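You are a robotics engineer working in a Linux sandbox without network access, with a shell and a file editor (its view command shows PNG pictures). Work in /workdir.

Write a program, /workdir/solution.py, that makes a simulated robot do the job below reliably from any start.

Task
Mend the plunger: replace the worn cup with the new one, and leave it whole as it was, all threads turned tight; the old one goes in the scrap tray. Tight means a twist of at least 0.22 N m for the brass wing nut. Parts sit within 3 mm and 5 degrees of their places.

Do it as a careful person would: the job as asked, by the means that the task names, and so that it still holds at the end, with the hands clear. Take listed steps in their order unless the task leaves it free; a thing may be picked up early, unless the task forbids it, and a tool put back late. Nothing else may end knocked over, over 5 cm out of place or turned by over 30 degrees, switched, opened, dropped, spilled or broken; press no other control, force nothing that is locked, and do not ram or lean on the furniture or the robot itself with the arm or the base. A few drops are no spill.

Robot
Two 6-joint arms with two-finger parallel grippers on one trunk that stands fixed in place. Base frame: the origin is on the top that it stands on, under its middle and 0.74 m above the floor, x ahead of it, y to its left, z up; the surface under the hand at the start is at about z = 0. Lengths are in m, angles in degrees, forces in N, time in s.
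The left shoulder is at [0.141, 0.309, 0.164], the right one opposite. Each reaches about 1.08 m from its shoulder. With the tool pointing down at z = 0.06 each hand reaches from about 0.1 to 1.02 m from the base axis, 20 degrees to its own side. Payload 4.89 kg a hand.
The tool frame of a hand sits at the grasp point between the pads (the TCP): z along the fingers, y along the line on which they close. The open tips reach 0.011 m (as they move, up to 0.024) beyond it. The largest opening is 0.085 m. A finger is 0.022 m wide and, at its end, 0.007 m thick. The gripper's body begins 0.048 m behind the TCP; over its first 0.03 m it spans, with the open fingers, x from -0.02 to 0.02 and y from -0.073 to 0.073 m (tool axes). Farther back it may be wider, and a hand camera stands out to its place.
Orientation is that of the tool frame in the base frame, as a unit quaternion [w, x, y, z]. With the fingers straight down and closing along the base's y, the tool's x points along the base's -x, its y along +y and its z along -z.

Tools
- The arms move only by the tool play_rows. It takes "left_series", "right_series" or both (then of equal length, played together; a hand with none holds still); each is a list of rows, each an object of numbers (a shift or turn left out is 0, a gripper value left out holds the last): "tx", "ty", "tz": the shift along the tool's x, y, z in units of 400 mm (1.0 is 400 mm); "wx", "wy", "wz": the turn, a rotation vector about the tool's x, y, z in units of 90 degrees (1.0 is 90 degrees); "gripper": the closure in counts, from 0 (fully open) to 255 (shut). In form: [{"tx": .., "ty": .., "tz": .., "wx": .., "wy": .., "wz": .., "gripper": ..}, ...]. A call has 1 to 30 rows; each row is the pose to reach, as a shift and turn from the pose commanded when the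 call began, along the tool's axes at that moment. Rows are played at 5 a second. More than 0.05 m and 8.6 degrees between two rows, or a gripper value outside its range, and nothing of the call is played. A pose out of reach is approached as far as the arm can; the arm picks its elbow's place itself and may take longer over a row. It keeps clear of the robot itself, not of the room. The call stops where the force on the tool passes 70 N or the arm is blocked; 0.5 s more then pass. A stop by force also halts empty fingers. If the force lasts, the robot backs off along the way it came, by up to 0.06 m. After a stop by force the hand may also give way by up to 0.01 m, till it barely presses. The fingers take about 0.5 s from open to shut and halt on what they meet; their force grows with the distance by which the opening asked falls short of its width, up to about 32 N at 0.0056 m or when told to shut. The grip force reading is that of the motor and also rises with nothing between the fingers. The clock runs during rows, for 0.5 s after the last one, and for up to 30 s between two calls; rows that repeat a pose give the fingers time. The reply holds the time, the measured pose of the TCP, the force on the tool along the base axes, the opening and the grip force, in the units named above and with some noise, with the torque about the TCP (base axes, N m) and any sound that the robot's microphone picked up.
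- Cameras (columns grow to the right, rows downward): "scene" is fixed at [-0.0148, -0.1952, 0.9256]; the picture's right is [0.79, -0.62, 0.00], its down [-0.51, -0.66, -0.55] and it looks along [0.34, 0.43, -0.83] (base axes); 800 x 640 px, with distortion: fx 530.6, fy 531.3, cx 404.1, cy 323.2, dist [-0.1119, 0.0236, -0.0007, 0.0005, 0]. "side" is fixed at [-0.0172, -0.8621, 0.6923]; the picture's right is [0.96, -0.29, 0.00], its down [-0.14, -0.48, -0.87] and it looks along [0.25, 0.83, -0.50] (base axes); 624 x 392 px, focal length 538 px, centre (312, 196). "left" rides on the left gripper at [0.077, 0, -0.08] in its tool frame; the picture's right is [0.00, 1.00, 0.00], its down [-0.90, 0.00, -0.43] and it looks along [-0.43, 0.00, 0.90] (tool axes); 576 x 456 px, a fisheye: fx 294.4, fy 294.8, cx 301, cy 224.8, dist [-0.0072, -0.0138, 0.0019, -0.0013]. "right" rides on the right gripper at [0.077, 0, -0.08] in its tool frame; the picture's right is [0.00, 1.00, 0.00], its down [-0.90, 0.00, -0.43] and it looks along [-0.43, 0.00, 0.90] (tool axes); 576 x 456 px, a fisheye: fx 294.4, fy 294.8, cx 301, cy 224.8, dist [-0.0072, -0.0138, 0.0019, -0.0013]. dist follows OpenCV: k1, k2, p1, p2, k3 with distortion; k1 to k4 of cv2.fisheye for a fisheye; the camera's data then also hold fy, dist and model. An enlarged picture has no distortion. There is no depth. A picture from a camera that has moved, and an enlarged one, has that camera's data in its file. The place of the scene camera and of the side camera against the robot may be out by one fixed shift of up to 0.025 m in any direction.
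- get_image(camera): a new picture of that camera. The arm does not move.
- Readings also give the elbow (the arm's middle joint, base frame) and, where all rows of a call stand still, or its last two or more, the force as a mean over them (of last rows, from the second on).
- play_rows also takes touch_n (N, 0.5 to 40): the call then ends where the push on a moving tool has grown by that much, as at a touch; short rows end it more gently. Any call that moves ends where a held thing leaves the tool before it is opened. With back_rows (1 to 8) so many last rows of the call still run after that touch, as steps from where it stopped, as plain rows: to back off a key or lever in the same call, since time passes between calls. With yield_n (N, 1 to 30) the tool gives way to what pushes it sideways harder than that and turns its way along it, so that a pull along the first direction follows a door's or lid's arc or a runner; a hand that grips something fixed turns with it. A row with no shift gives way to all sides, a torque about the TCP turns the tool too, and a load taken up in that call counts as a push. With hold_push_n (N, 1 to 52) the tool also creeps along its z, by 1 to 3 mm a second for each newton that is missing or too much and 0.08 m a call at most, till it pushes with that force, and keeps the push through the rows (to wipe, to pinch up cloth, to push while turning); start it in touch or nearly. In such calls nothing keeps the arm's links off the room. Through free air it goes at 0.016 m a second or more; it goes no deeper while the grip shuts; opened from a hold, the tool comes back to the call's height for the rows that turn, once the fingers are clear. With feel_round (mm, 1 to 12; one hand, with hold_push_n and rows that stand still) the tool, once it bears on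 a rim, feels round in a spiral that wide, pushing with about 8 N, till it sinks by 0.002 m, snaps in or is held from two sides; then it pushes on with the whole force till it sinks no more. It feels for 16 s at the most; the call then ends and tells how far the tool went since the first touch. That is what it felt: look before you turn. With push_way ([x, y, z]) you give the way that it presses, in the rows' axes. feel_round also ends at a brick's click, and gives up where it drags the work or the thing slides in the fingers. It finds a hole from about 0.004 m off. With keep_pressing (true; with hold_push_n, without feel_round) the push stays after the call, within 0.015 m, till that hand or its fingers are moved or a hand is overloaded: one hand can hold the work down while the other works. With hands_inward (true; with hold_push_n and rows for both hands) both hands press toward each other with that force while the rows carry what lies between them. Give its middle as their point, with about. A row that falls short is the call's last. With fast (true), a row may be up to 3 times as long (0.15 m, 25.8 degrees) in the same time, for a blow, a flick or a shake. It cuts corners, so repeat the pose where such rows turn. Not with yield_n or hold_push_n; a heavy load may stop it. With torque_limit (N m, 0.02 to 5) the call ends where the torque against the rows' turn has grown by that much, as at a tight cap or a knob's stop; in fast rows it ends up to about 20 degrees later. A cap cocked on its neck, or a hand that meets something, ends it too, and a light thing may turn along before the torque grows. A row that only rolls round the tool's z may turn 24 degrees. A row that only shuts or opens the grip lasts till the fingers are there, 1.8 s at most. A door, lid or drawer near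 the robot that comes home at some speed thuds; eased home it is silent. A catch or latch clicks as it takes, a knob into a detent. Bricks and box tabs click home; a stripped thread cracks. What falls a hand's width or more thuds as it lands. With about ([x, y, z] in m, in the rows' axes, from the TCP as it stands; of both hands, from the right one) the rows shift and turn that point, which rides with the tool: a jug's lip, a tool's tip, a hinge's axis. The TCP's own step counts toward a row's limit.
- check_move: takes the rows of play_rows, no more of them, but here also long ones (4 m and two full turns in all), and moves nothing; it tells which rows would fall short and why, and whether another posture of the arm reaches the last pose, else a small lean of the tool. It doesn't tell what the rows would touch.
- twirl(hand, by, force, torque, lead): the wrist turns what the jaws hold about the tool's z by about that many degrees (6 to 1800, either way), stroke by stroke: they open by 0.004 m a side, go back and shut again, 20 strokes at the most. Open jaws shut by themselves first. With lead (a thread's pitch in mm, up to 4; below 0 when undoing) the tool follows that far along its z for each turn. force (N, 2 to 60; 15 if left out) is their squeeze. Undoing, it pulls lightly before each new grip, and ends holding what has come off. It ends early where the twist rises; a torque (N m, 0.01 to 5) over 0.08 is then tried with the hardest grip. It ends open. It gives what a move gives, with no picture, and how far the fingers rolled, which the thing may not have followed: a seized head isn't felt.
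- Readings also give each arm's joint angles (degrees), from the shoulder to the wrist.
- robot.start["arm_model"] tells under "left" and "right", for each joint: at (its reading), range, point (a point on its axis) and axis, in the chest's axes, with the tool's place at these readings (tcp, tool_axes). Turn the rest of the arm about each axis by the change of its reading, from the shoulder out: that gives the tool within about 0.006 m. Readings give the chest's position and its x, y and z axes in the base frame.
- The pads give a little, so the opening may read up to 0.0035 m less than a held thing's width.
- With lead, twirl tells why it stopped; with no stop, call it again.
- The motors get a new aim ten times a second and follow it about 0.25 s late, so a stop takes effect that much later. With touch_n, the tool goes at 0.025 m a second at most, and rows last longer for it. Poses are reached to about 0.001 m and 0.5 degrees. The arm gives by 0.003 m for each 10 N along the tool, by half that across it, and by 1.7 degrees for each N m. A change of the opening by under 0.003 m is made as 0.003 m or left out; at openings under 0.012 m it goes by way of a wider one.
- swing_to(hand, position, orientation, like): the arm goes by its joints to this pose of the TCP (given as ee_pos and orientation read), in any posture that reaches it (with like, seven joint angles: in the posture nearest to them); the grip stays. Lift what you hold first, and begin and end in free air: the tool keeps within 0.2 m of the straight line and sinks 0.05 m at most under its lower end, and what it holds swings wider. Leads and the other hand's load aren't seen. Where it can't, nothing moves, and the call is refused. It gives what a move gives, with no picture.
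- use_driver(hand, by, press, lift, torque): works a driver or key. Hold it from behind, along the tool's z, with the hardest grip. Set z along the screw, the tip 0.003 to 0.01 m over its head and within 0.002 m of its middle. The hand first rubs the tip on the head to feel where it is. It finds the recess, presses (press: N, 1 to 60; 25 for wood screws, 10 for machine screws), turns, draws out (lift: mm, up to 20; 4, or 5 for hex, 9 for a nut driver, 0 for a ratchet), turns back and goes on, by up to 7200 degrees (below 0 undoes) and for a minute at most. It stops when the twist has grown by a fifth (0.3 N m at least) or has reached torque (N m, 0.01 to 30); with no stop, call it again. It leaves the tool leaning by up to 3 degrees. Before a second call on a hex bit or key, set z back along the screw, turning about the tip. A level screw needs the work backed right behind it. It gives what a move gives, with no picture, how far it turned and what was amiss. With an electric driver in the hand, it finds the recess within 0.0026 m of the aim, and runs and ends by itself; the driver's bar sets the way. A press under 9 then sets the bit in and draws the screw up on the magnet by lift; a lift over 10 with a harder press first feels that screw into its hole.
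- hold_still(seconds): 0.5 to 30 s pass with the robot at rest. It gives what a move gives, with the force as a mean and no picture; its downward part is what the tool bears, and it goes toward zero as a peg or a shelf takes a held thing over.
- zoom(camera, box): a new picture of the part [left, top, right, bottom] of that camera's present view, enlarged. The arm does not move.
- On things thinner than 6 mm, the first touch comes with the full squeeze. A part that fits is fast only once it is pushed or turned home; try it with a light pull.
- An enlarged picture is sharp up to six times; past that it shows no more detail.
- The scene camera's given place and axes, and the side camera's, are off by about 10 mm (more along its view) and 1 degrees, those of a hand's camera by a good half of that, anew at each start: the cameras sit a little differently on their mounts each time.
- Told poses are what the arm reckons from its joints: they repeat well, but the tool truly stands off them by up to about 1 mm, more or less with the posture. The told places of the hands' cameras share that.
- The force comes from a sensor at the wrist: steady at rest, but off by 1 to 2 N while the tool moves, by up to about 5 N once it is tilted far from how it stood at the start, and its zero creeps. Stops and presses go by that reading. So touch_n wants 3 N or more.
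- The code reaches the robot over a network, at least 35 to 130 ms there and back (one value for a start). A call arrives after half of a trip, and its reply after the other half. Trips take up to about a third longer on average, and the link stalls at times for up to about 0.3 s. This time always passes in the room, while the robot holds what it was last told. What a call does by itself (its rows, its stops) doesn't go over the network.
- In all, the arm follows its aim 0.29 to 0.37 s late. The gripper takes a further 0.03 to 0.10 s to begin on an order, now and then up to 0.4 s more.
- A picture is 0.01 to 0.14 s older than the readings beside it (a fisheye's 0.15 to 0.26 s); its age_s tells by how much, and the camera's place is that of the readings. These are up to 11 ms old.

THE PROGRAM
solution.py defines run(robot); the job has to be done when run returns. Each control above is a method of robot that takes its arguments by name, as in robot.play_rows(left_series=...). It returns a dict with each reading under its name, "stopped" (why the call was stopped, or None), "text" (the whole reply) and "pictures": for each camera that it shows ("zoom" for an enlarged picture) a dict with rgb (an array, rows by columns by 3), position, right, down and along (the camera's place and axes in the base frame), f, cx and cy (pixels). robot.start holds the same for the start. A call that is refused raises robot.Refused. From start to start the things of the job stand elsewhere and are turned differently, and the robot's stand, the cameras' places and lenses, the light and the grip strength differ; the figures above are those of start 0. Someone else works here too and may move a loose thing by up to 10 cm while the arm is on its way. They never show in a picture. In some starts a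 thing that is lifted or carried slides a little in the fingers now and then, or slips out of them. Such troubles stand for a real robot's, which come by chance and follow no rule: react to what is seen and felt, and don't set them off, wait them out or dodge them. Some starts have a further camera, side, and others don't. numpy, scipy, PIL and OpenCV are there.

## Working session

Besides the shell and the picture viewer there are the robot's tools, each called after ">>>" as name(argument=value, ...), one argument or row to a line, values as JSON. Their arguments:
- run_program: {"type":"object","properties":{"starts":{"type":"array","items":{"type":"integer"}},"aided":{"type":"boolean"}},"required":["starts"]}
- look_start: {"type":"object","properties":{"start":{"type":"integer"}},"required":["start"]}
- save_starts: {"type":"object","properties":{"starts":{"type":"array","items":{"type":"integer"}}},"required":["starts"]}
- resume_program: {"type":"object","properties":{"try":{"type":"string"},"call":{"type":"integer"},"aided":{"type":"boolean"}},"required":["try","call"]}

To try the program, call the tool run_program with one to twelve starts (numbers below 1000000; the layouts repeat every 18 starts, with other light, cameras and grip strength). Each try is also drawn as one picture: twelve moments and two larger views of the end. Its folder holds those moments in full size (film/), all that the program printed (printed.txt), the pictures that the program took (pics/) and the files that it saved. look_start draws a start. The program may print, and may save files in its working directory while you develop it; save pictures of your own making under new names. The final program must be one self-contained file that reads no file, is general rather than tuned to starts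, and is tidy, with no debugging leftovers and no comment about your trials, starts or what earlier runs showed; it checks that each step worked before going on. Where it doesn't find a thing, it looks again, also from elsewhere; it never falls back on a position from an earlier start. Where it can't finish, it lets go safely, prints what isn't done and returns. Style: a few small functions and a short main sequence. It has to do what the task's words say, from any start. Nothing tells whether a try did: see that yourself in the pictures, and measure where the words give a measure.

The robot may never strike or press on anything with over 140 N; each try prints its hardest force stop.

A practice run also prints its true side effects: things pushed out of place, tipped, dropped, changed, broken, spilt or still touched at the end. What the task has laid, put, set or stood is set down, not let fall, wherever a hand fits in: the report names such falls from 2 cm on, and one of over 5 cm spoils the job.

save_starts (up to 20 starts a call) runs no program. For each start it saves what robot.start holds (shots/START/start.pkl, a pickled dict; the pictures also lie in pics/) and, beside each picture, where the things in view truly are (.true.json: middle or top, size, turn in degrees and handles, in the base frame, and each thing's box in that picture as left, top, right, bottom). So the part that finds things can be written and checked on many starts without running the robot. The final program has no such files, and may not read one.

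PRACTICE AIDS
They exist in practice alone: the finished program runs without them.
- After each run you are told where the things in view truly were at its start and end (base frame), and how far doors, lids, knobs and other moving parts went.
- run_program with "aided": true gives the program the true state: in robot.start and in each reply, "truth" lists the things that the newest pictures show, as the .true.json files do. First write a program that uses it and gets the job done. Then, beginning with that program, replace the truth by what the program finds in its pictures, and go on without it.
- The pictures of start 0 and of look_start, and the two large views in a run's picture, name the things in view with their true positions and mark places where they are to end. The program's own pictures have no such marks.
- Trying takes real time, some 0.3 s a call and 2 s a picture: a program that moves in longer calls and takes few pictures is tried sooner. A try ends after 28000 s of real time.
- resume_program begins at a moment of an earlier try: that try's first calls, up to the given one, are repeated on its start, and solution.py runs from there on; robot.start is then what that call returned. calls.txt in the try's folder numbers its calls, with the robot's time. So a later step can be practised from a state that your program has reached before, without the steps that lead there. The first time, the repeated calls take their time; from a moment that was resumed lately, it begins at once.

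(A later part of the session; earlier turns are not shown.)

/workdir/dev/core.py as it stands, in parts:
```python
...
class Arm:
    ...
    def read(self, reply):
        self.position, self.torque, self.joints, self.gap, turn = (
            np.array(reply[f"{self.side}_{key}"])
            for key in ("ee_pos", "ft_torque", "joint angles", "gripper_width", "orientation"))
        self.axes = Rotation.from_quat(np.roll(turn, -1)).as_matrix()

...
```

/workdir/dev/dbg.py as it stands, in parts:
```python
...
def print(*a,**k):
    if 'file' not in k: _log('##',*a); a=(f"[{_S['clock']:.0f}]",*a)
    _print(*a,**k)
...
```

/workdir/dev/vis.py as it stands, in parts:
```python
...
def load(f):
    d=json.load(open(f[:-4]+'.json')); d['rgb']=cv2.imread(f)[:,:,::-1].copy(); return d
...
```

>>> run_program(
  starts=[300,301,302,303,304,305,306,307,308,309,310,311],
)

```text
start 300: the program ran to its end; ended at 522 s after 382 calls; force stops 0; side effects: none; picture: runs/029_start300/film.png
truly, at the start (base frame, m): new cup middle [0.23, 0.284, 0.009], turned 157.0 degrees; brass follower middle [0.27, 0.05, 0.084], turned -90.0 degrees; red valve ring middle [0.27, 0.05, 0.104], turned -90.0 degrees; brass wing nut middle [0.27, 0.05, 0.123], turned -90.0 degrees; worn cup middle [0.27, 0.05, 0.075], turned -90.0 degrees; scrap top [0.26, -0.165, 0.004], turned -90.0 degrees; leaflet middle [0.511, 0.078, 0.133], turned -84.0 degrees; scrap tray middle [0.26, -0.165, 0.015], turned -90.0 degrees
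truly, at the end (base frame, m): new cup middle [0.27, 0.05, 0.075], turned 157.0 degrees; brass follower middle [0.27, 0.05, 0.084], turned -103.0 degrees; red valve ring middle [0.269, 0.05, 0.104], turned -75.0 degrees; brass wing nut middle [0.27, 0.05, 0.123], turned 83.0 degrees; worn cup middle [0.26, -0.165, 0.013], turned -123.0 degrees; scrap top [0.26, -0.165, 0.004], turned -90.0 degrees; leaflet middle [0.511, 0.078, 0.133], turned -84.0 degrees; scrap tray middle [0.26, -0.165, 0.015], turned -90.0 degrees
[303] putting on the follower: the follower is not where it was
[515] The plunger is mended.

start 301: the program ran to its end; ended at 503 s after 376 calls; force stops 0; side effects: none; picture: runs/029_start301/film.png
truly, at the start (base frame, m): new cup middle [0.238, 0.326, 0.009], turned -16.0 degrees; brass follower middle [0.27, 0.1, 0.084], turned -90.0 degrees; red valve ring middle [0.27, 0.1, 0.104], turned -90.0 degrees; brass wing nut middle [0.27, 0.1, 0.123], turned -90.0 degrees; worn cup middle [0.27, 0.1, 0.075], turned -90.0 degrees; scrap top [0.26, -0.115, 0.004], turned -90.0 degrees; leaflet middle [0.53, 0.215, 0.133], turned -93.0 degrees
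truly, at the end (base frame, m): new cup middle [0.271, 0.1, 0.075], turned -16.0 degrees; brass follower middle [0.271, 0.1, 0.084], turned -75.0 degrees; red valve ring middle [0.27, 0.1, 0.104], turned -105.0 degrees; brass wing nut middle [0.27, 0.1, 0.123], turned 81.0 degrees; worn cup middle [0.262, -0.115, 0.013], turned -121.0 degrees; scrap top [0.26, -0.115, 0.004], turned -90.0 degrees; scrap tray middle [0.26, -0.115, 0.015], turned -90.0 degrees
[496] The plunger is mended.

start 302: the program ran to its end; ended at 487 s after 369 calls; force stops 0; side effects: none; picture: runs/029_start302/film.png
truly, at the start (base frame, m): new cup middle [0.33, 0.238, 0.009], turned -148.0 degrees; brass follower middle [0.27, 0.1, 0.084], turned -90.0 degrees; red valve ring middle [0.27, 0.1, 0.104], turned -90.0 degrees; brass wing nut middle [0.27, 0.1, 0.123], turned -90.0 degrees; worn cup middle [0.27, 0.1, 0.075], turned -90.0 degrees; scrap top [0.26, -0.115, 0.004], turned -90.0 degrees; leaflet middle [0.546, 0.142, 0.133], turned -76.0 degrees; scrap tray middle [0.26, -0.115, 0.015], turned -90.0 degrees
truly, at the end (base frame, m): new cup middle [0.271, 0.1, 0.075], turned -149.0 degrees; brass follower middle [0.27, 0.1, 0.084], turned -90.0 degrees; red valve ring middle [0.27, 0.099, 0.104], turned -105.0 degrees; brass wing nut middle [0.27, 0.1, 0.123], turned 83.0 degrees; worn cup middle [0.262, -0.116, 0.013], turned -104.0 degrees; scrap top [0.26, -0.115, 0.004], turned -90.0 degrees; scrap tray middle [0.26, -0.115, 0.015], turned -90.0 degrees; leaflet middle [0.546, 0.142, 0.133], turned -76.0 degrees
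[480] The plunger is mended.

start 303: the program ran to its end; ended at 527 s after 375 calls; force stops 0; side effects: none; picture: runs/029_start303/film.png
truly, at the start (base frame, m): new cup middle [0.167, 0.272, 0.009], turned -75.0 degrees; brass follower middle [0.22, 0.15, 0.084], turned -90.0 degrees; red valve ring middle [0.22, 0.15, 0.104], turned -90.0 degrees; brass wing nut middle [0.22, 0.15, 0.123], turned -90.0 degrees; worn cup middle [0.22, 0.15, 0.075], turned -90.0 degrees; scrap top [0.21, -0.065, 0.004], turned -90.0 degrees; leaflet middle [0.514, 0.328, 0.133], turned -84.0 degrees; scrap tray middle [0.21, -0.065, 0.015], turned -90.0 degrees
truly, at the end (base frame, m): new cup middle [0.221, 0.15, 0.075], turned -75.0 degrees; brass follower middle [0.22, 0.15, 0.084], turned 165.0 degrees; red valve ring middle [0.221, 0.15, 0.104], turned -105.0 degrees; brass wing nut middle [0.22, 0.15, 0.123], turned 114.0 degrees; worn cup middle [0.209, -0.065, 0.013], turned -122.0 degrees; scrap top [0.21, -0.065, 0.004], turned -90.0 degrees; scrap tray middle [0.21, -0.065, 0.015], turned -90.0 degrees
[325] putting on the valve ring: the valve ring is not where it was
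[520] The plunger is mended.

start 304: the program ran to its end; ended at 520 s after 376 calls; force stops 0; side effects: none; picture: runs/029_start304/film.png
truly, at the start (base frame, m): new cup middle [0.219, 0.1, 0.009], turned -143.0 degrees; brass follower middle [0.12, 0.05, 0.084], turned -90.0 degrees; red valve ring middle [0.12, 0.05, 0.104], turned -90.0 degrees; brass wing nut middle [0.12, 0.05, 0.123], turned -90.0 degrees; worn cup middle [0.12, 0.05, 0.075], turned -90.0 degrees; scrap top [0.11, -0.165, 0.004], turned -90.0 degrees; leaflet middle [0.421, 0.037, 0.133], turned -98.0 degrees
truly, at the end (base frame, m): new cup middle [0.119, 0.051, 0.075], turned -144.0 degrees; brass follower middle [0.12, 0.05, 0.084], turned -90.0 degrees; red valve ring middle [0.12, 0.05, 0.104], turned -120.0 degrees; brass wing nut middle [0.12, 0.05, 0.123], turned 83.0 degrees; worn cup middle [0.11, -0.166, 0.013], turned 0.0 degrees; scrap top [0.11, -0.165, 0.004], turned -90.0 degrees; leaflet middle [0.421, 0.037, 0.133], turned -98.0 degrees; scrap tray middle [0.11, -0.165, 0.015], turned -90.0 degrees
[513] The plunger is mended.

start 305: the program ran to its end; ended at 514 s after 374 calls; force stops 0; side effects: none; picture: runs/029_start305/film.png
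truly, at the start (base frame, m): new cup middle [-0.003, 0.175, 0.009], turned 93.0 degrees; brass follower middle [0.12, 0.05, 0.084], turned -90.0 degrees; red valve ring middle [0.12, 0.05, 0.104], turned -90.0 degrees; brass wing nut middle [0.12, 0.05, 0.123], turned -90.0 degrees; worn cup middle [0.12, 0.05, 0.075], turned -90.0 degrees; scrap top [0.11, -0.165, 0.004], turned -90.0 degrees; leaflet middle [0.399, 0.055, 0.133], turned -92.0 degrees
truly, at the end (base frame, m): new cup middle [0.12, 0.05, 0.075], turned 93.0 degrees; brass follower middle [0.12, 0.051, 0.084], turned -30.0 degrees; red valve ring middle [0.121, 0.05, 0.104], turned -75.0 degrees; brass wing nut middle [0.12, 0.05, 0.123], turned 82.0 degrees; worn cup middle [0.111, -0.166, 0.013], turned -90.0 degrees; scrap top [0.11, -0.165, 0.004], turned -90.0 degrees; leaflet middle [0.399, 0.055, 0.133], turned -92.0 degrees; scrap tray middle [0.11, -0.165, 0.015], turned -90.0 degrees
[507] The plunger is mended.

start 306: the program ran to its end; ended at 542 s after 375 calls; force stops 0; side effects: none; picture: runs/029_start306/film.png
truly, at the start (base frame, m): new cup middle [0.36, 0.194, 0.009], turned 0.0 degrees; brass follower middle [0.27, 0.15, 0.084], turned -90.0 degrees; red valve ring middle [0.27, 0.15, 0.104], turned -90.0 degrees; brass wing nut middle [0.27, 0.15, 0.123], turned -90.0 degrees; worn cup middle [0.27, 0.15, 0.075], turned -90.0 degrees; scrap top [0.26, -0.065, 0.004], turned -90.0 degrees; leaflet middle [0.565, 0.336, 0.133], turned -82.0 degrees
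truly, at the end (base frame, m): new cup middle [0.269, 0.151, 0.075], turned 1.0 degrees; brass follower middle [0.27, 0.149, 0.084], turned -90.0 degrees; red valve ring middle [0.27, 0.15, 0.104], turned -90.0 degrees; brass wing nut middle [0.27, 0.15, 0.123], turned 83.0 degrees; worn cup middle [0.259, -0.065, 0.013], turned -120.0 degrees; scrap top [0.26, -0.065, 0.004], turned -90.0 degrees; scrap tray middle [0.26, -0.065, 0.015], turned -90.0 degrees
[535] The plunger is mended.

start 307: the program ran to its end; ended at 579 s after 404 calls; force stops 0; side effects: none; picture: runs/029_start307/film.png
truly, at the start (base frame, m): new cup middle [0.134, 0.266, 0.009], turned -151.0 degrees; brass follower middle [0.17, 0.15, 0.084], turned -90.0 degrees; red valve ring middle [0.17, 0.15, 0.104], turned -90.0 degrees; brass wing nut middle [0.17, 0.15, 0.123], turned -90.0 degrees; worn cup middle [0.17, 0.15, 0.075], turned -90.0 degrees; scrap top [0.16, -0.065, 0.004], turned -90.0 degrees; leaflet middle [0.407, 0.396, 0.133], turned -109.0 degrees
truly, at the end (base frame, m): new cup middle [0.171, 0.15, 0.075], turned -152.0 degrees; brass follower middle [0.17, 0.151, 0.084], turned -49.0 degrees; red valve ring middle [0.17, 0.15, 0.104], turned -106.0 degrees; brass wing nut middle [0.17, 0.15, 0.123], turned 80.0 degrees; worn cup middle [0.16, -0.065, 0.013], turned -148.0 degrees; scrap top [0.16, -0.065, 0.004], turned -90.0 degrees; scrap tray middle [0.16, -0.065, 0.015], turned -90.0 degrees
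[327] putting on the follower: the follower slipped out of the fingers
[572] The plunger is mended.

start 308: the program ran to its end; ended at 513 s after 365 calls; force stops 0; side effects: none; picture: runs/029_start308/film.png
truly, at the start (base frame, m): new cup middle [0.196, 0.28, 0.009], turned -12.0 degrees; brass follower middle [0.22, 0.15, 0.084], turned -90.0 degrees; red valve ring middle [0.22, 0.15, 0.104], turned -90.0 degrees; brass wing nut middle [0.22, 0.15, 0.123], turned -90.0 degrees; worn cup middle [0.22, 0.15, 0.075], turned -90.0 degrees; scrap top [0.21, -0.065, 0.004], turned -90.0 degrees; leaflet middle [0.516, 0.178, 0.133], turned -103.0 degrees
truly, at the end (base frame, m): new cup middle [0.22, 0.15, 0.075], turned -12.0 degrees; brass follower middle [0.22, 0.151, 0.084], turned 0.0 degrees; red valve ring middle [0.22, 0.151, 0.104], turned -165.0 degrees; brass wing nut middle [0.22, 0.15, 0.123], turned 84.0 degrees; worn cup middle [0.21, -0.067, 0.013], turned -31.0 degrees; scrap top [0.21, -0.065, 0.004], turned -90.0 degrees; scrap tray middle [0.21, -0.065, 0.015], turned -90.0 degrees; leaflet middle [0.516, 0.178, 0.133], turned -103.0 degrees
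[506] The plunger is mended.

start 309: the program ran to its end; ended at 521 s after 383 calls; force stops 0; side effects: none; picture: runs/029_start309/film.png
truly, at the start (base frame, m): new cup middle [0.198, 0.303, 0.009], turned 95.0 degrees; brass follower middle [0.27, 0.05, 0.084], turned -90.0 degrees; red valve ring middle [0.27, 0.05, 0.104], turned -90.0 degrees; brass wing nut middle [0.27, 0.05, 0.123], turned -90.0 degrees; worn cup middle [0.27, 0.05, 0.075], turned -90.0 degrees; scrap top [0.26, -0.165, 0.004], turned -90.0 degrees; leaflet middle [0.51, 0.286, 0.133], turned -84.0 degrees; scrap tray middle [0.26, -0.165, 0.015], turned -90.0 degrees
truly, at the end (base frame, m): new cup middle [0.27, 0.05, 0.075], turned 94.0 degrees; brass follower middle [0.27, 0.05, 0.084], turned -90.0 degrees; red valve ring middle [0.27, 0.05, 0.104], turned -31.0 degrees; brass wing nut middle [0.27, 0.05, 0.123], turned 83.0 degrees; worn cup middle [0.263, -0.165, 0.013], turned -1.0 degrees; scrap top [0.26, -0.165, 0.004], turned -90.0 degrees; scrap tray middle [0.26, -0.165, 0.015], turned -90.0 degrees
[514] The plunger is mended.

start 310: the program ran to its end; ended at 508 s after 482 calls; force stops 0; side effects: none; picture: runs/029_start310/film.png
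truly, at the start (base frame, m): new cup middle [-0.002, 0.111, 0.009], turned 153.0 degrees; brass follower middle [0.12, 0.05, 0.084], turned -90.0 degrees; red valve ring middle [0.12, 0.05, 0.104], turned -90.0 degrees; brass wing nut middle [0.12, 0.05, 0.123], turned -90.0 degrees; worn cup middle [0.12, 0.05, 0.075], turned -90.0 degrees; scrap top [0.11, -0.165, 0.004], turned -90.0 degrees; leaflet middle [0.39, 0.192, 0.133], turned -108.0 degrees
truly, at the end (base frame, m): new cup middle [0.12, 0.05, 0.075], turned 152.0 degrees; brass follower middle [0.12, 0.05, 0.084], turned -60.0 degrees; red valve ring middle [0.12, 0.05, 0.104], turned -120.0 degrees; brass wing nut middle [0.12, 0.05, 0.123], turned 127.0 degrees; worn cup middle [0.11, -0.167, 0.013], turned -15.0 degrees; scrap top [0.11, -0.165, 0.004], turned -90.0 degrees; leaflet middle [0.39, 0.192, 0.133], turned -108.0 degrees; scrap tray middle [0.11, -0.165, 0.015], turned -90.0 degrees
[501] The plunger is mended.

start 311: the program ran to its end; ended at 556 s after 402 calls; force stops 0; side effects: none; picture: runs/029_start311/film.png
truly, at the start (base frame, m): new cup middle [0.232, 0.116, 0.009], turned -163.0 degrees; brass follower middle [0.12, 0.05, 0.084], turned -90.0 degrees; red valve ring middle [0.12, 0.05, 0.104], turned -90.0 degrees; brass wing nut middle [0.12, 0.05, 0.123], turned -90.0 degrees; worn cup middle [0.12, 0.05, 0.075], turned -90.0 degrees; scrap top [0.11, -0.165, 0.004], turned -90.0 degrees; leaflet middle [0.385, 0.15, 0.133], turned -88.0 degrees
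truly, at the end (base frame, m): new cup middle [0.12, 0.051, 0.075], turned -163.0 degrees; brass follower middle [0.12, 0.05, 0.084], turned -59.0 degrees; red valve ring middle [0.12, 0.05, 0.104], turned -60.0 degrees; brass wing nut middle [0.12, 0.05, 0.123], turned 54.0 degrees; worn cup middle [0.112, -0.164, 0.013], turned -77.0 degrees; scrap top [0.11, -0.165, 0.004], turned -90.0 degrees; leaflet middle [0.385, 0.15, 0.133], turned -88.0 degrees; scrap tray middle [0.11, -0.165, 0.015], turned -90.0 degrees
[310] putting on the follower: the follower slipped out of the fingers
[550] The plunger is mended.
```

```bash
cd /workdir; for d in runs/029_start3*; do echo -n "$d: "; grep -E "^#[0-9]+ .* tighten/" $d/log.txt | grep -E "tighten/(roll|grip)" | tail -7 | sed -E 's/.*yaw=([0-9.]+).*Tz=([-0-9.e]+) .*/\1:\2/' | tr '\n' ' '; echo; done; tail -5 runs/029_start310/printed.txt; ls runs/029_start310; for s in 300 310 311; do grep -E "start_thread|run_down" runs/029_start$s/log.txt | grep -E "roll|thread_holds" | sed -E 's/stopped in row ([0-9]+) \(right hand\):/STOP\1/' | cut -c1-170 | awk 'NR<5 || /STOP/'; echo; done
```

```text
runs/029_start300: 290.4:0.22 289.2:0.25 288.1:0.26 287.2:0.3 286.1:0.34 285.4:0.37 284.5:0.0 
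runs/029_start301: 287.7:0.27 286.7:0.28 285.7:0.3 284.9:0.35 283.8:0.39 282.9:0.52 282.9:0.01 
runs/029_start302: 289.8:0.27 289.2:0.23 288.0:0.28 287.2:0.33 286.2:0.34 285.4:0.37 284.6:0.0 
runs/029_start303: 320.7:0.18 319.5:0.25 318.4:0.3 317.5:0.31 316.6:0.35 315.7:0.38 315.7:0.0 
runs/029_start304: 289.7:0.27 288.6:0.3 287.7:0.32 286.7:0.28 285.8:0.35 285.0:0.39 285.0:0.01 
runs/029_start305: 288.2:0.23 287.2:0.34 286.7:0.36 285.5:0.25 284.7:0.44 283.9:0.44 283.9:0.0 
runs/029_start306: 290.0:0.28 289.3:0.28 288.2:0.31 287.1:0.34 286.3:0.39 285.2:0.42 284.5:0.01 
runs/029_start307: 286.0:0.36 284.8:0.4 283.9:0.35 283.0:0.31 282.1:0.54 281.3:0.43 280.1:0.02 
runs/029_start308: 291.9:0.01 290.6:0.29 289.4:0.29 288.6:0.35 287.6:0.38 286.7:0.39 286.1:0.01 
runs/029_start309: 290.1:0.23 289.5:0.21 288.3:0.24 287.2:0.29 286.4:0.37 285.4:0.4 284.5:0.0 
runs/029_start310: 333.7:0.28 332.3:0.26 331.3:0.3 330.5:0.32 329.5:0.44 328.6:0.45 328.6:0.01 
runs/029_start311: 260.3:0.23 259.6:0.3 258.6:0.2 257.5:0.25 256.6:0.37 255.7:0.48 254.9:-0.01 
[501] The plunger is mended.
calls.txt
film
film.png
log.txt
pics
printed.txt
solution.py
#287 [371.5] screw_on/start_thread/hold_over_stem/approach/travel/follow/roll p=[0.2705, 0.0493, 0.2002] yaw=299.7 lean=0.1 F=[0.3, -0.5, -1.5] Tz=0.0 w=0.0297 g=23.5 
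#293 [381.0] screw_on/start_thread/roll p=[0.2692, 0.0508, 0.1469] yaw=120.3 lean=0.3 F=[-1.7, 5.2, 3.6] Tz=0.03 w=0.0297 g=24.0 
#294 [382.3] screw_on/start_thread/thread_holds/shift/move p=[0.2692, 0.0508, 0.1469] yaw=120.3 lean=0.3 F=[0.4, 8.6, -10.8] Tz=0.02 w=0.0297 g=23.9 
#295 [383.7] screw_on/start_thread/thread_holds/move p=[0.2692, 0.0509, 0.1469] yaw=120.3 lean=0.2 F=[-2.0, 5.1, 3.8] Tz=0.02 w=0.0297 g=24.2 
#353 [491.4] screw_on/run_down/roll p=[0.2701, 0.0494, 0.1365] yaw=293.4 lean=0.2 F=[1.2, 0.1, -0.2] Tz=-0.18 w=0.0297 g=23.6 STOP3 the torque grew by the amount asked; t

#382 [355.9] screw_on/start_thread/hold_over_stem/approach/travel/follow/roll p=[0.1613, 0.2061, 0.1999] yaw=299.9 lean=0.1 F=[-0.3, -0.3, -0.1] Tz=0.01 w=0.0297 g=36.8 
#389 [366.9] screw_on/start_thread/roll p=[0.1207, 0.049, 0.1461] yaw=120.1 lean=-0.2 F=[3.5, -6.1, 7.3] Tz=0.05 w=0.0297 g=36.7 
#390 [368.2] screw_on/start_thread/thread_holds/shift/move p=[0.1207, 0.0489, 0.1461] yaw=120.1 lean=-0.2 F=[5.4, -1.5, -8.2] Tz=0.04 w=0.0297 g=36.5 
#391 [369.4] screw_on/start_thread/thread_holds/move p=[0.1207, 0.049, 0.1461] yaw=120.1 lean=-0.2 F=[4.0, -5.6, 7.3] Tz=0.04 w=0.0297 g=36.6 
#449 [473.3] screw_on/run_down/roll p=[0.1202, 0.05, 0.1372] yaw=341.4 lean=-0.2 F=[0.3, -1.2, 1.3] Tz=-0.13 w=0.0297 g=36.8 STOP3 the torque grew by the amount asked; th

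#292 [378.2] screw_on/start_thread/take/grasp/approach/travel/follow/roll p=[0.1615, 0.2077, 0.2005] yaw=286.5 lean=0.1 F=[-1.0, 0.1, -0.3] Tz=-0.03 w=0.072 g=0.1 
#308 [401.3] screw_on/start_thread/roll p=[0.1205, 0.0488, 0.1494] yaw=120.0 lean=-0.7 F=[5.6, -13.3, 1.9] Tz=0.04 w=0.0297 g=40.7 
#309 [402.6] screw_on/start_thread/thread_holds/shift/move p=[0.1204, 0.0488, 0.1494] yaw=119.9 lean=-0.7 F=[4.7, -7.0, -11.0] Tz=0.03 w=0.0297 g=40.3 
#310 [404.0] screw_on/start_thread/thread_holds/move p=[0.1204, 0.0488, 0.1494] yaw=119.9 lean=-0.8 F=[3.9, -10.4, 1.7] Tz=0.02 w=0.0297 g=40.1 
#368 [519.0] screw_on/run_down/roll p=[0.1198, 0.0505, 0.136] yaw=269.4 lean=-0.1 F=[-2.5, 1.6, -0.2] Tz=-0.16 w=0.0297 g=41.0 STOP7 the torque grew by the amount asked; 
```

View /workdir/runs/029_start311/film.png

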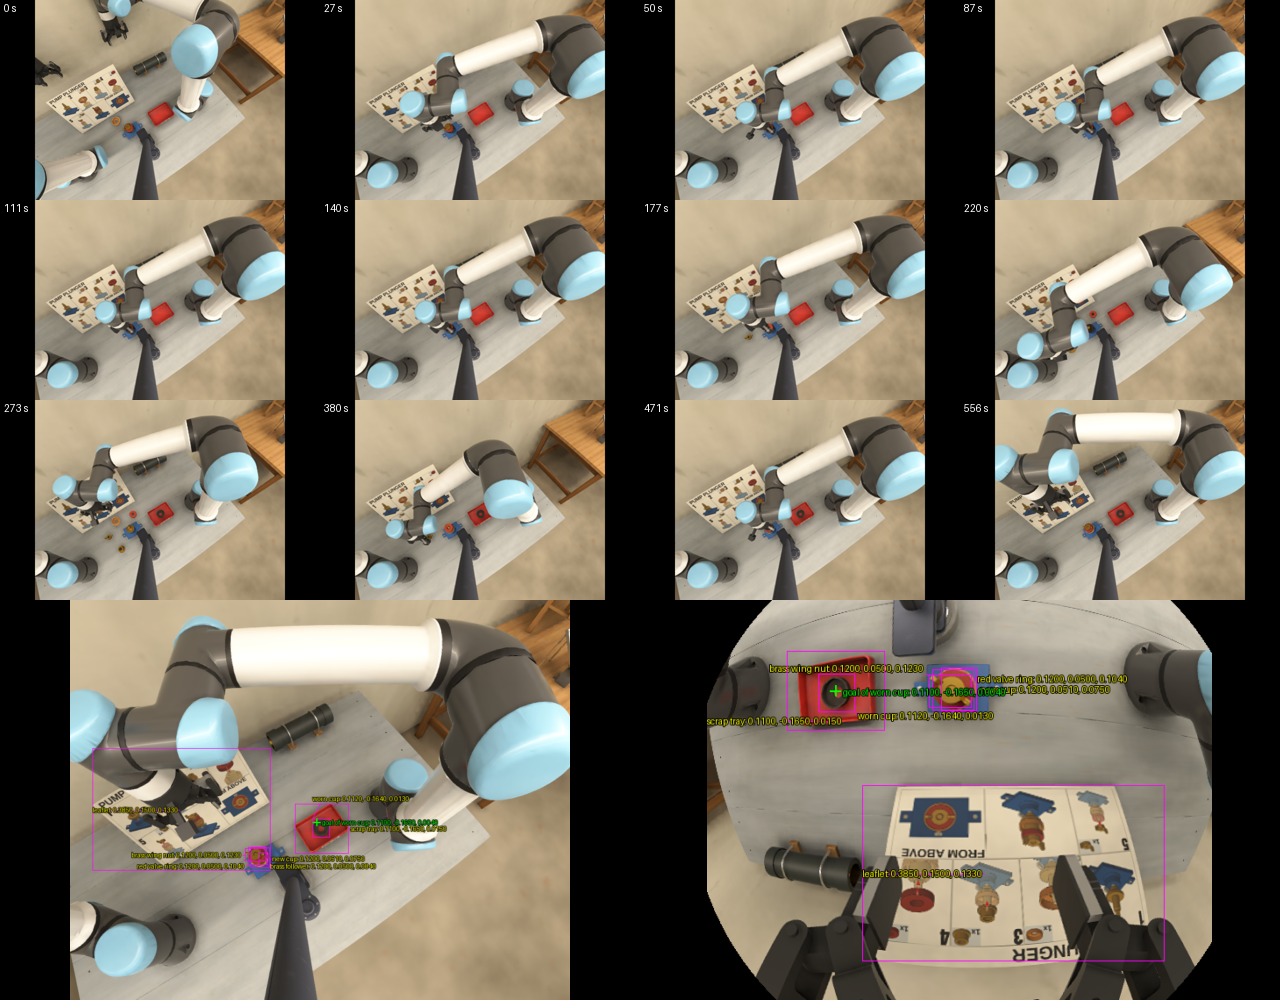

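```bash
cd /workdir; cat > dev/phase.py <<'E'
import re,sys,glob
for d in sorted(sum([glob.glob(a) for a in sys.argv[1:]],[])):
    try: L=open(d+'/log.txt').read().split('\n')
    except: continue
    w=None; grip=None; eng=None; wl=None; fin=None; tz=None; g0=None; first=None
    for l in L:
        m=re.search(r'WINGS (-?[\d.]+)',l)
        if m:
            w=float(m[1]); first=w if first is None else first
        y=re.search(r'yaw=([\d.]+) lean',l)
        if not y: continue
        y=float(y[1])
        if 'start_thread/take' in l and 'close_on' in l: grip=(w-y+90)%180-90
        if 'start_thread/feel' in l: eng=y; z=re.search(r'p=\[(.*?)\]',l)[1]
        if 'tighten/close_on' in l: g0=(w-y+90)%180-90
        if 'tighten/roll' in l: fin=y; tz=re.search(r'Tz=(\S+)',l)[1]
    if eng and fin and grip:
        s=22.5*(1 if grip>0 else -1); s0=22.5*(1 if g0>0 else -1)
        print(d[5:],f"first {first%180:.1f} hand {eng:.1f} askew {grip:.1f} start wings {(eng+s)%180:.1f} end wings {(fin+s0)%180:.1f} lead {((eng+s)-(fin+s0)+90)%180-90:.1f} Tz {tz}")
E
python3 dev/phase.py 'runs/029_*' 'runs/023_*'; python3 - <<'E'
import pickle
s=pickle.load(open('/workdir/shots/0/start.pkl','rb')); print(s['arm_model']['right']['range'])
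E
```

```text
023_start200 first 86.0 hand 299.7 askew -22.5 start wings 97.2 end wings 77.5 lead 19.7 Tz 0.57
023_start201 first 88.0 hand 299.7 askew -22.4 start wings 97.2 end wings 81.1 lead 16.1 Tz 0.45
023_start202 first 86.0 hand 300.0 askew -22.3 start wings 97.5 end wings 78.1 lead 19.4 Tz 0.47
023_start204 first 87.0 hand 299.9 askew -22.6 start wings 97.4 end wings 76.3 lead 21.1 Tz 0.63
023_start205 first 86.0 hand 300.2 askew -22.6 start wings 97.7 end wings 50.7 lead 47.0 Tz 0.4
023_start206 first 87.0 hand 344.8 askew -22.4 start wings 142.3 end wings 125.2 lead 17.1 Tz 0.42
023_start207 first 92.0 hand 300.3 askew 22.3 start wings 142.8 end wings 126.4 lead 16.4 Tz 0.32
023_start208 first 87.0 hand 315.0 askew -22.5 start wings 112.5 end wings 57.9 lead 54.6 Tz 0.36
023_start209 first 85.0 hand 299.6 askew 22.7 start wings 142.1 end wings 110.9 lead 31.2 Tz 0.45
023_start210 first 86.0 hand 299.9 askew -22.7 start wings 97.4 end wings 81.1 lead 16.3 Tz 0.36
023_start211 first 87.0 hand 299.6 askew -22.5 start wings 97.1 end wings 80.6 lead 16.5 Tz 0.48
029_start300 first 86.0 hand 299.7 askew -22.5 start wings 97.2 end wings 82.9 lead 14.3 Tz 0.37
029_start301 first 86.0 hand 299.7 askew -22.5 start wings 97.2 end wings 80.4 lead 16.8 Tz 0.52
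029_start302 first 86.0 hand 300.1 askew -22.5 start wings 97.6 end wings 82.9 lead 14.7 Tz 0.37
029_start303 first 86.0 hand 330.0 askew -22.0 start wings 127.5 end wings 113.2 lead 14.3 Tz 0.38
029_start304 first 86.0 hand 300.2 askew -22.7 start wings 97.7 end wings 82.5 lead 15.2 Tz 0.39
029_start305 first 87.0 hand 300.1 askew -22.8 start wings 97.6 end wings 81.4 lead 16.2 Tz 0.44
029_start306 first 86.0 hand 299.7 askew -22.4 start wings 97.2 end wings 82.7 lead 14.5 Tz 0.42
029_start307 first 86.0 hand 299.9 askew -22.8 start wings 97.4 end wings 78.8 lead 18.6 Tz 0.43
029_start308 first 87.0 hand 299.9 askew -22.3 start wings 97.4 end wings 84.2 lead 13.2 Tz 0.39
029_start309 first 91.0 hand 299.7 askew -22.2 start wings 97.2 end wings 82.9 lead 14.3 Tz 0.4
029_start310 first 86.0 hand 299.7 askew 22.4 start wings 142.2 end wings 126.1 lead 16.1 Tz 0.45
029_start311 first 86.0 hand 300.3 askew -22.5 start wings 97.8 end wings 53.2 lead 44.6 Tz 0.48
[[-170.0, 170.0], [-95.0, 112.0], [0.0, 0.0], [2.0, 164.0], [-66.0, 273.0], [-170.0, 170.0], [-175.0, 175.0]]
```

>>> run_program(
  starts=[312,313,314,315,316,317,318,319,320,321,322,323],
)

```text
start 312: the program ran to its end; ended at 533 s after 383 calls; force stops 0; side effects: none; picture: runs/030_start312/film.png
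truly, at the start (base frame, m): new cup middle [0.122, 0.29, 0.009], turned -164.0 degrees; brass follower middle [0.12, 0.1, 0.084], turned -90.0 degrees; red valve ring middle [0.12, 0.1, 0.104], turned -90.0 degrees; brass wing nut middle [0.12, 0.1, 0.123], turned -90.0 degrees; worn cup middle [0.12, 0.1, 0.075], turned -90.0 degrees; scrap top [0.11, -0.115, 0.004], turned -90.0 degrees; leaflet middle [0.375, 0.175, 0.133], turned -81.0 degrees
truly, at the end (base frame, m): new cup middle [0.12, 0.101, 0.075], turned -164.0 degrees; brass follower middle [0.12, 0.1, 0.084], turned -136.0 degrees; red valve ring middle [0.12, 0.1, 0.104], turned -60.0 degrees; brass wing nut middle [0.12, 0.1, 0.123], turned 82.0 degrees; worn cup middle [0.113, -0.115, 0.013], turned -167.0 degrees; scrap top [0.11, -0.115, 0.004], turned -90.0 degrees; leaflet middle [0.375, 0.175, 0.133], turned -81.0 degrees; scrap tray middle [0.11, -0.115, 0.015], turned -90.0 degrees
[526] The plunger is mended.

start 313: the program ran to its end; ended at 520 s after 376 calls; force stops 0; side effects: none; picture: runs/030_start313/film.png
truly, at the start (base frame, m): new cup middle [0.258, 0.237, 0.009], turned -10.0 degrees; brass follower middle [0.17, 0.15, 0.084], turned -90.0 degrees; red valve ring middle [0.17, 0.15, 0.104], turned -90.0 degrees; brass wing nut middle [0.17, 0.15, 0.123], turned -90.0 degrees; worn cup middle [0.17, 0.15, 0.075], turned -90.0 degrees; scrap top [0.16, -0.065, 0.004], turned -90.0 degrees; leaflet middle [0.444, 0.357, 0.133], turned -79.0 degrees; scrap tray middle [0.16, -0.065, 0.015], turned -90.0 degrees
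truly, at the end (base frame, m): new cup middle [0.171, 0.15, 0.075], turned -10.0 degrees; brass follower middle [0.17, 0.151, 0.084], turned 105.0 degrees; red valve ring middle [0.17, 0.15, 0.104], turned -90.0 degrees; brass wing nut middle [0.17, 0.15, 0.123], turned 97.0 degrees; worn cup middle [0.16, -0.066, 0.013], turned -59.0 degrees; scrap top [0.16, -0.065, 0.004], turned -90.0 degrees; scrap tray middle [0.16, -0.065, 0.015], turned -90.0 degrees
[513] The plunger is mended.

start 314: the program ran to its end; ended at 525 s after 371 calls; force stops 0; side effects: none; picture: runs/030_start314/film.png
truly, at the start (base frame, m): new cup middle [0.328, 0.009, 0.009], turned 15.0 degrees; brass follower middle [0.22, 0.1, 0.084], turned -90.0 degrees; red valve ring middle [0.22, 0.1, 0.104], turned -90.0 degrees; brass wing nut middle [0.22, 0.1, 0.123], turned -90.0 degrees; worn cup middle [0.22, 0.1, 0.075], turned -90.0 degrees; scrap top [0.21, -0.115, 0.004], turned -90.0 degrees; leaflet middle [0.547, 0.14, 0.133], turned -91.0 degrees
truly, at the end (base frame, m): new cup middle [0.22, 0.101, 0.075], turned 16.0 degrees; brass follower middle [0.22, 0.1, 0.084], turned -90.0 degrees; red valve ring middle [0.22, 0.1, 0.104], turned -90.0 degrees; brass wing nut middle [0.22, 0.1, 0.123], turned 127.0 degrees; worn cup middle [0.212, -0.114, 0.013], turned -79.0 degrees; scrap top [0.21, -0.115, 0.004], turned -90.0 degrees; scrap tray middle [0.21, -0.115, 0.015], turned -90.0 degrees; leaflet middle [0.547, 0.14, 0.133], turned -91.0 degrees
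[517] The plunger is mended.

start 315: the program ran to its end; ended at 528 s after 459 calls; force stops 0; side effects: none; picture: runs/030_start315/film.png
truly, at the start (base frame, m): new cup middle [0.023, 0.124, 0.009], turned -143.0 degrees; brass follower middle [0.22, 0.1, 0.084], turned -90.0 degrees; red valve ring middle [0.22, 0.1, 0.104], turned -90.0 degrees; brass wing nut middle [0.22, 0.1, 0.123], turned -90.0 degrees; worn cup middle [0.22, 0.1, 0.075], turned -90.0 degrees; scrap top [0.21, -0.115, 0.004], turned -90.0 degrees; leaflet middle [0.464, 0.262, 0.133], turned -92.0 degrees
truly, at the end (base frame, m): new cup middle [0.22, 0.101, 0.075], turned -143.0 degrees; brass follower middle [0.22, 0.1, 0.084], turned -105.0 degrees; red valve ring middle [0.221, 0.1, 0.104], turned -135.0 degrees; brass wing nut middle [0.22, 0.1, 0.123], turned 127.0 degrees; worn cup middle [0.209, -0.117, 0.013], turned -104.0 degrees; scrap top [0.21, -0.115, 0.004], turned -90.0 degrees; scrap tray middle [0.21, -0.115, 0.015], turned -90.0 degrees; leaflet middle [0.464, 0.262, 0.133], turned -92.0 degrees
[521] The plunger is mended.

start 316: the program ran to its end; ended at 641 s after 583 calls; force stops 0; side effects: none; picture: runs/030_start316/film.png
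truly, at the start (base frame, m): new cup middle [0.191, 0.271, 0.009], turned -137.0 degrees; brass follower middle [0.27, 0.1, 0.084], turned -90.0 degrees; red valve ring middle [0.27, 0.1, 0.104], turned -90.0 degrees; brass wing nut middle [0.27, 0.1, 0.123], turned -90.0 degrees; worn cup middle [0.27, 0.1, 0.075], turned -90.0 degrees; scrap top [0.26, -0.115, 0.004], turned -90.0 degrees; leaflet middle [0.566, 0.193, 0.133], turned -90.0 degrees
truly, at the end (base frame, m): new cup middle [0.271, 0.101, 0.075], turned -133.0 degrees; brass follower middle [0.27, 0.101, 0.084], turned -117.0 degrees; red valve ring middle [0.27, 0.1, 0.104], turned 165.0 degrees; brass wing nut middle [0.27, 0.1, 0.123], turned -85.0 degrees; worn cup middle [0.26, -0.114, 0.013], turned -90.0 degrees; scrap top [0.26, -0.115, 0.004], turned -90.0 degrees; scrap tray middle [0.26, -0.115, 0.015], turned -90.0 degrees
[153] taking off the wing nut: the wing nut slipped out of the fingers
[205] taking off the wing nut: the wing nut slipped out of the fingers
[634] The plunger is mended.

start 317: the program ran to its end; ended at 539 s after 374 calls; force stops 0; side effects: none; picture: runs/030_start317/film.png
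truly, at the start (base frame, m): new cup middle [0.133, 0.091, 0.009], turned -32.0 degrees; brass follower middle [0.27, 0.05, 0.084], turned -90.0 degrees; red valve ring middle [0.27, 0.05, 0.104], turned -90.0 degrees; brass wing nut middle [0.27, 0.05, 0.123], turned -90.0 degrees; worn cup middle [0.27, 0.05, 0.075], turned -90.0 degrees; scrap top [0.26, -0.165, 0.004], turned -90.0 degrees; leaflet middle [0.509, 0.184, 0.133], turned -89.0 degrees
truly, at the end (base frame, m): new cup middle [0.27, 0.05, 0.075], turned -32.0 degrees; brass follower middle [0.27, 0.05, 0.084], turned -89.0 degrees; red valve ring middle [0.27, 0.05, 0.104], turned -135.0 degrees; brass wing nut middle [0.27, 0.05, 0.123], turned 127.0 degrees; worn cup middle [0.26, -0.166, 0.013], turned -121.0 degrees; scrap top [0.26, -0.165, 0.004], turned -90.0 degrees; leaflet middle [0.509, 0.184, 0.133], turned -89.0 degrees; scrap tray middle [0.26, -0.165, 0.015], turned -90.0 degrees
[532] The plunger is mended.

start 318: the program ran to its end; ended at 528 s after 376 calls; force stops 0; side effects: none; picture: runs/030_start318/film.png
truly, at the start (base frame, m): new cup middle [0.23, 0.284, 0.009], turned 157.0 degrees; brass follower middle [0.27, 0.05, 0.084], turned -90.0 degrees; red valve ring middle [0.27, 0.05, 0.104], turned -90.0 degrees; brass wing nut middle [0.27, 0.05, 0.123], turned -90.0 degrees; worn cup middle [0.27, 0.05, 0.075], turned -90.0 degrees; scrap top [0.26, -0.165, 0.004], turned -90.0 degrees; leaflet middle [0.511, 0.078, 0.133], turned -84.0 degrees; scrap tray middle [0.26, -0.165, 0.015], turned -90.0 degrees
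truly, at the end (base frame, m): new cup middle [0.27, 0.049, 0.075], turned 161.0 degrees; brass follower middle [0.27, 0.051, 0.084], turned -90.0 degrees; red valve ring middle [0.27, 0.051, 0.104], turned -90.0 degrees; brass wing nut middle [0.27, 0.05, 0.123], turned 81.0 degrees; worn cup middle [0.26, -0.167, 0.013], turned -120.0 degrees; scrap top [0.26, -0.165, 0.004], turned -90.0 degrees; leaflet middle [0.511, 0.078, 0.133], turned -84.0 degrees; scrap tray middle [0.26, -0.165, 0.015], turned -90.0 degrees
[521] The plunger is mended.

start 319: the program ran to its end; ended at 511 s after 372 calls; force stops 0; side effects: none; picture: runs/030_start319/film.png
truly, at the start (base frame, m): new cup middle [0.238, 0.326, 0.009], turned -16.0 degrees; brass follower middle [0.27, 0.1, 0.084], turned -90.0 degrees; red valve ring middle [0.27, 0.1, 0.104], turned -90.0 degrees; brass wing nut middle [0.27, 0.1, 0.123], turned -90.0 degrees; worn cup middle [0.27, 0.1, 0.075], turned -90.0 degrees; scrap top [0.26, -0.115, 0.004], turned -90.0 degrees; leaflet middle [0.53, 0.215, 0.133], turned -93.0 degrees
truly, at the end (base frame, m): new cup middle [0.27, 0.1, 0.075], turned -16.0 degrees; brass follower middle [0.27, 0.099, 0.084], turned -60.0 degrees; red valve ring middle [0.27, 0.099, 0.104], turned -31.0 degrees; brass wing nut middle [0.27, 0.1, 0.123], turned 84.0 degrees; worn cup middle [0.262, -0.117, 0.013], turned -30.0 degrees; scrap top [0.26, -0.115, 0.004], turned -90.0 degrees; scrap tray middle [0.26, -0.115, 0.015], turned -90.0 degrees
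[504] The plunger is mended.

start 320: the program ran to its end; ended at 537 s after 393 calls; force stops 0; side effects: none; picture: runs/030_start320/film.png
truly, at the start (base frame, m): new cup middle [0.33, 0.238, 0.009], turned -148.0 degrees; brass follower middle [0.27, 0.1, 0.084], turned -90.0 degrees; red valve ring middle [0.27, 0.1, 0.104], turned -90.0 degrees; brass wing nut middle [0.27, 0.1, 0.123], turned -90.0 degrees; worn cup middle [0.27, 0.1, 0.075], turned -90.0 degrees; scrap top [0.26, -0.115, 0.004], turned -90.0 degrees; leaflet middle [0.546, 0.142, 0.133], turned -76.0 degrees; scrap tray middle [0.26, -0.115, 0.015], turned -90.0 degrees
truly, at the end (base frame, m): new cup middle [0.271, 0.1, 0.075], turned -148.0 degrees; brass follower middle [0.27, 0.1, 0.084], turned -90.0 degrees; red valve ring middle [0.271, 0.1, 0.104], turned -100.0 degrees; brass wing nut middle [0.27, 0.1, 0.123], turned -100.0 degrees; worn cup middle [0.261, -0.115, 0.013], turned -104.0 degrees; scrap top [0.26, -0.115, 0.004], turned -90.0 degrees; scrap tray middle [0.26, -0.115, 0.015], turned -90.0 degrees; leaflet middle [0.546, 0.142, 0.133], turned -76.0 degrees
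[154] taking off the wing nut: the wing nut slipped out of the fingers
[530] The plunger is mended.

start 321: the program ran to its end; ended at 530 s after 378 calls; force stops 0; side effects: none; picture: runs/030_start321/film.png
truly, at the start (base frame, m): new cup middle [0.167, 0.272, 0.009], turned -75.0 degrees; brass follower middle [0.22, 0.15, 0.084], turned -90.0 degrees; red valve ring middle [0.22, 0.15, 0.104], turned -90.0 degrees; brass wing nut middle [0.22, 0.15, 0.123], turned -90.0 degrees; worn cup middle [0.22, 0.15, 0.075], turned -90.0 degrees; scrap top [0.21, -0.065, 0.004], turned -90.0 degrees; leaflet middle [0.514, 0.328, 0.133], turned -84.0 degrees; scrap tray middle [0.21, -0.065, 0.015], turned -90.0 degrees
truly, at the end (base frame, m): new cup middle [0.22, 0.15, 0.075], turned -75.0 degrees; brass follower middle [0.22, 0.15, 0.084], turned 165.0 degrees; red valve ring middle [0.219, 0.15, 0.104], turned -105.0 degrees; brass wing nut middle [0.22, 0.15, 0.123], turned 111.0 degrees; worn cup middle [0.208, -0.065, 0.013], turned -121.0 degrees; scrap top [0.21, -0.065, 0.004], turned -90.0 degrees; scrap tray middle [0.21, -0.065, 0.015], turned -90.0 degrees
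[522] The plunger is mended.

start 322: the program ran to its end; ended at 540 s after 376 calls; force stops 0; side effects: none; picture: runs/030_start322/film.png
truly, at the start (base frame, m): new cup middle [0.219, 0.1, 0.009], turned -143.0 degrees; brass follower middle [0.12, 0.05, 0.084], turned -90.0 degrees; red valve ring middle [0.12, 0.05, 0.104], turned -90.0 degrees; brass wing nut middle [0.12, 0.05, 0.123], turned -90.0 degrees; worn cup middle [0.12, 0.05, 0.075], turned -90.0 degrees; scrap top [0.11, -0.165, 0.004], turned -90.0 degrees; leaflet middle [0.421, 0.037, 0.133], turned -98.0 degrees
truly, at the end (base frame, m): new cup middle [0.12, 0.051, 0.075], turned -142.0 degrees; brass follower middle [0.121, 0.051, 0.084], turned -90.0 degrees; red valve ring middle [0.12, 0.05, 0.104], turned -99.0 degrees; brass wing nut middle [0.12, 0.05, 0.123], turned 83.0 degrees; worn cup middle [0.11, -0.163, 0.013], turned 0.0 degrees; scrap top [0.11, -0.165, 0.004], turned -90.0 degrees; leaflet middle [0.421, 0.037, 0.133], turned -98.0 degrees; scrap tray middle [0.11, -0.165, 0.015], turned -90.0 degrees
[340] putting on the valve ring: a finger met something at the valve ring
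[533] The plunger is mended.

start 323: the program ran to its end; ended at 531 s after 386 calls; force stops 0; side effects: none; picture: runs/030_start323/film.png
truly, at the start (base frame, m): new cup middle [-0.003, 0.175, 0.009], turned 93.0 degrees; brass follower middle [0.12, 0.05, 0.084], turned -90.0 degrees; red valve ring middle [0.12, 0.05, 0.104], turned -90.0 degrees; brass wing nut middle [0.12, 0.05, 0.123], turned -90.0 degrees; worn cup middle [0.12, 0.05, 0.075], turned -90.0 degrees; scrap top [0.11, -0.165, 0.004], turned -90.0 degrees; leaflet middle [0.399, 0.055, 0.133], turned -92.0 degrees
truly, at the end (base frame, m): new cup middle [0.12, 0.051, 0.075], turned 110.0 degrees; brass follower middle [0.12, 0.05, 0.084], turned -30.0 degrees; red valve ring middle [0.121, 0.05, 0.104], turned -75.0 degrees; brass wing nut middle [0.12, 0.05, 0.123], turned 80.0 degrees; worn cup middle [0.11, -0.162, 0.013], turned -89.0 degrees; scrap top [0.11, -0.165, 0.004], turned -90.0 degrees; leaflet middle [0.399, 0.055, 0.133], turned -92.0 degrees; scrap tray middle [0.11, -0.165, 0.015], turned -90.0 degrees
[272] putting on the new cup: the new cup is not where it was
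[524] The plunger is mended.
```

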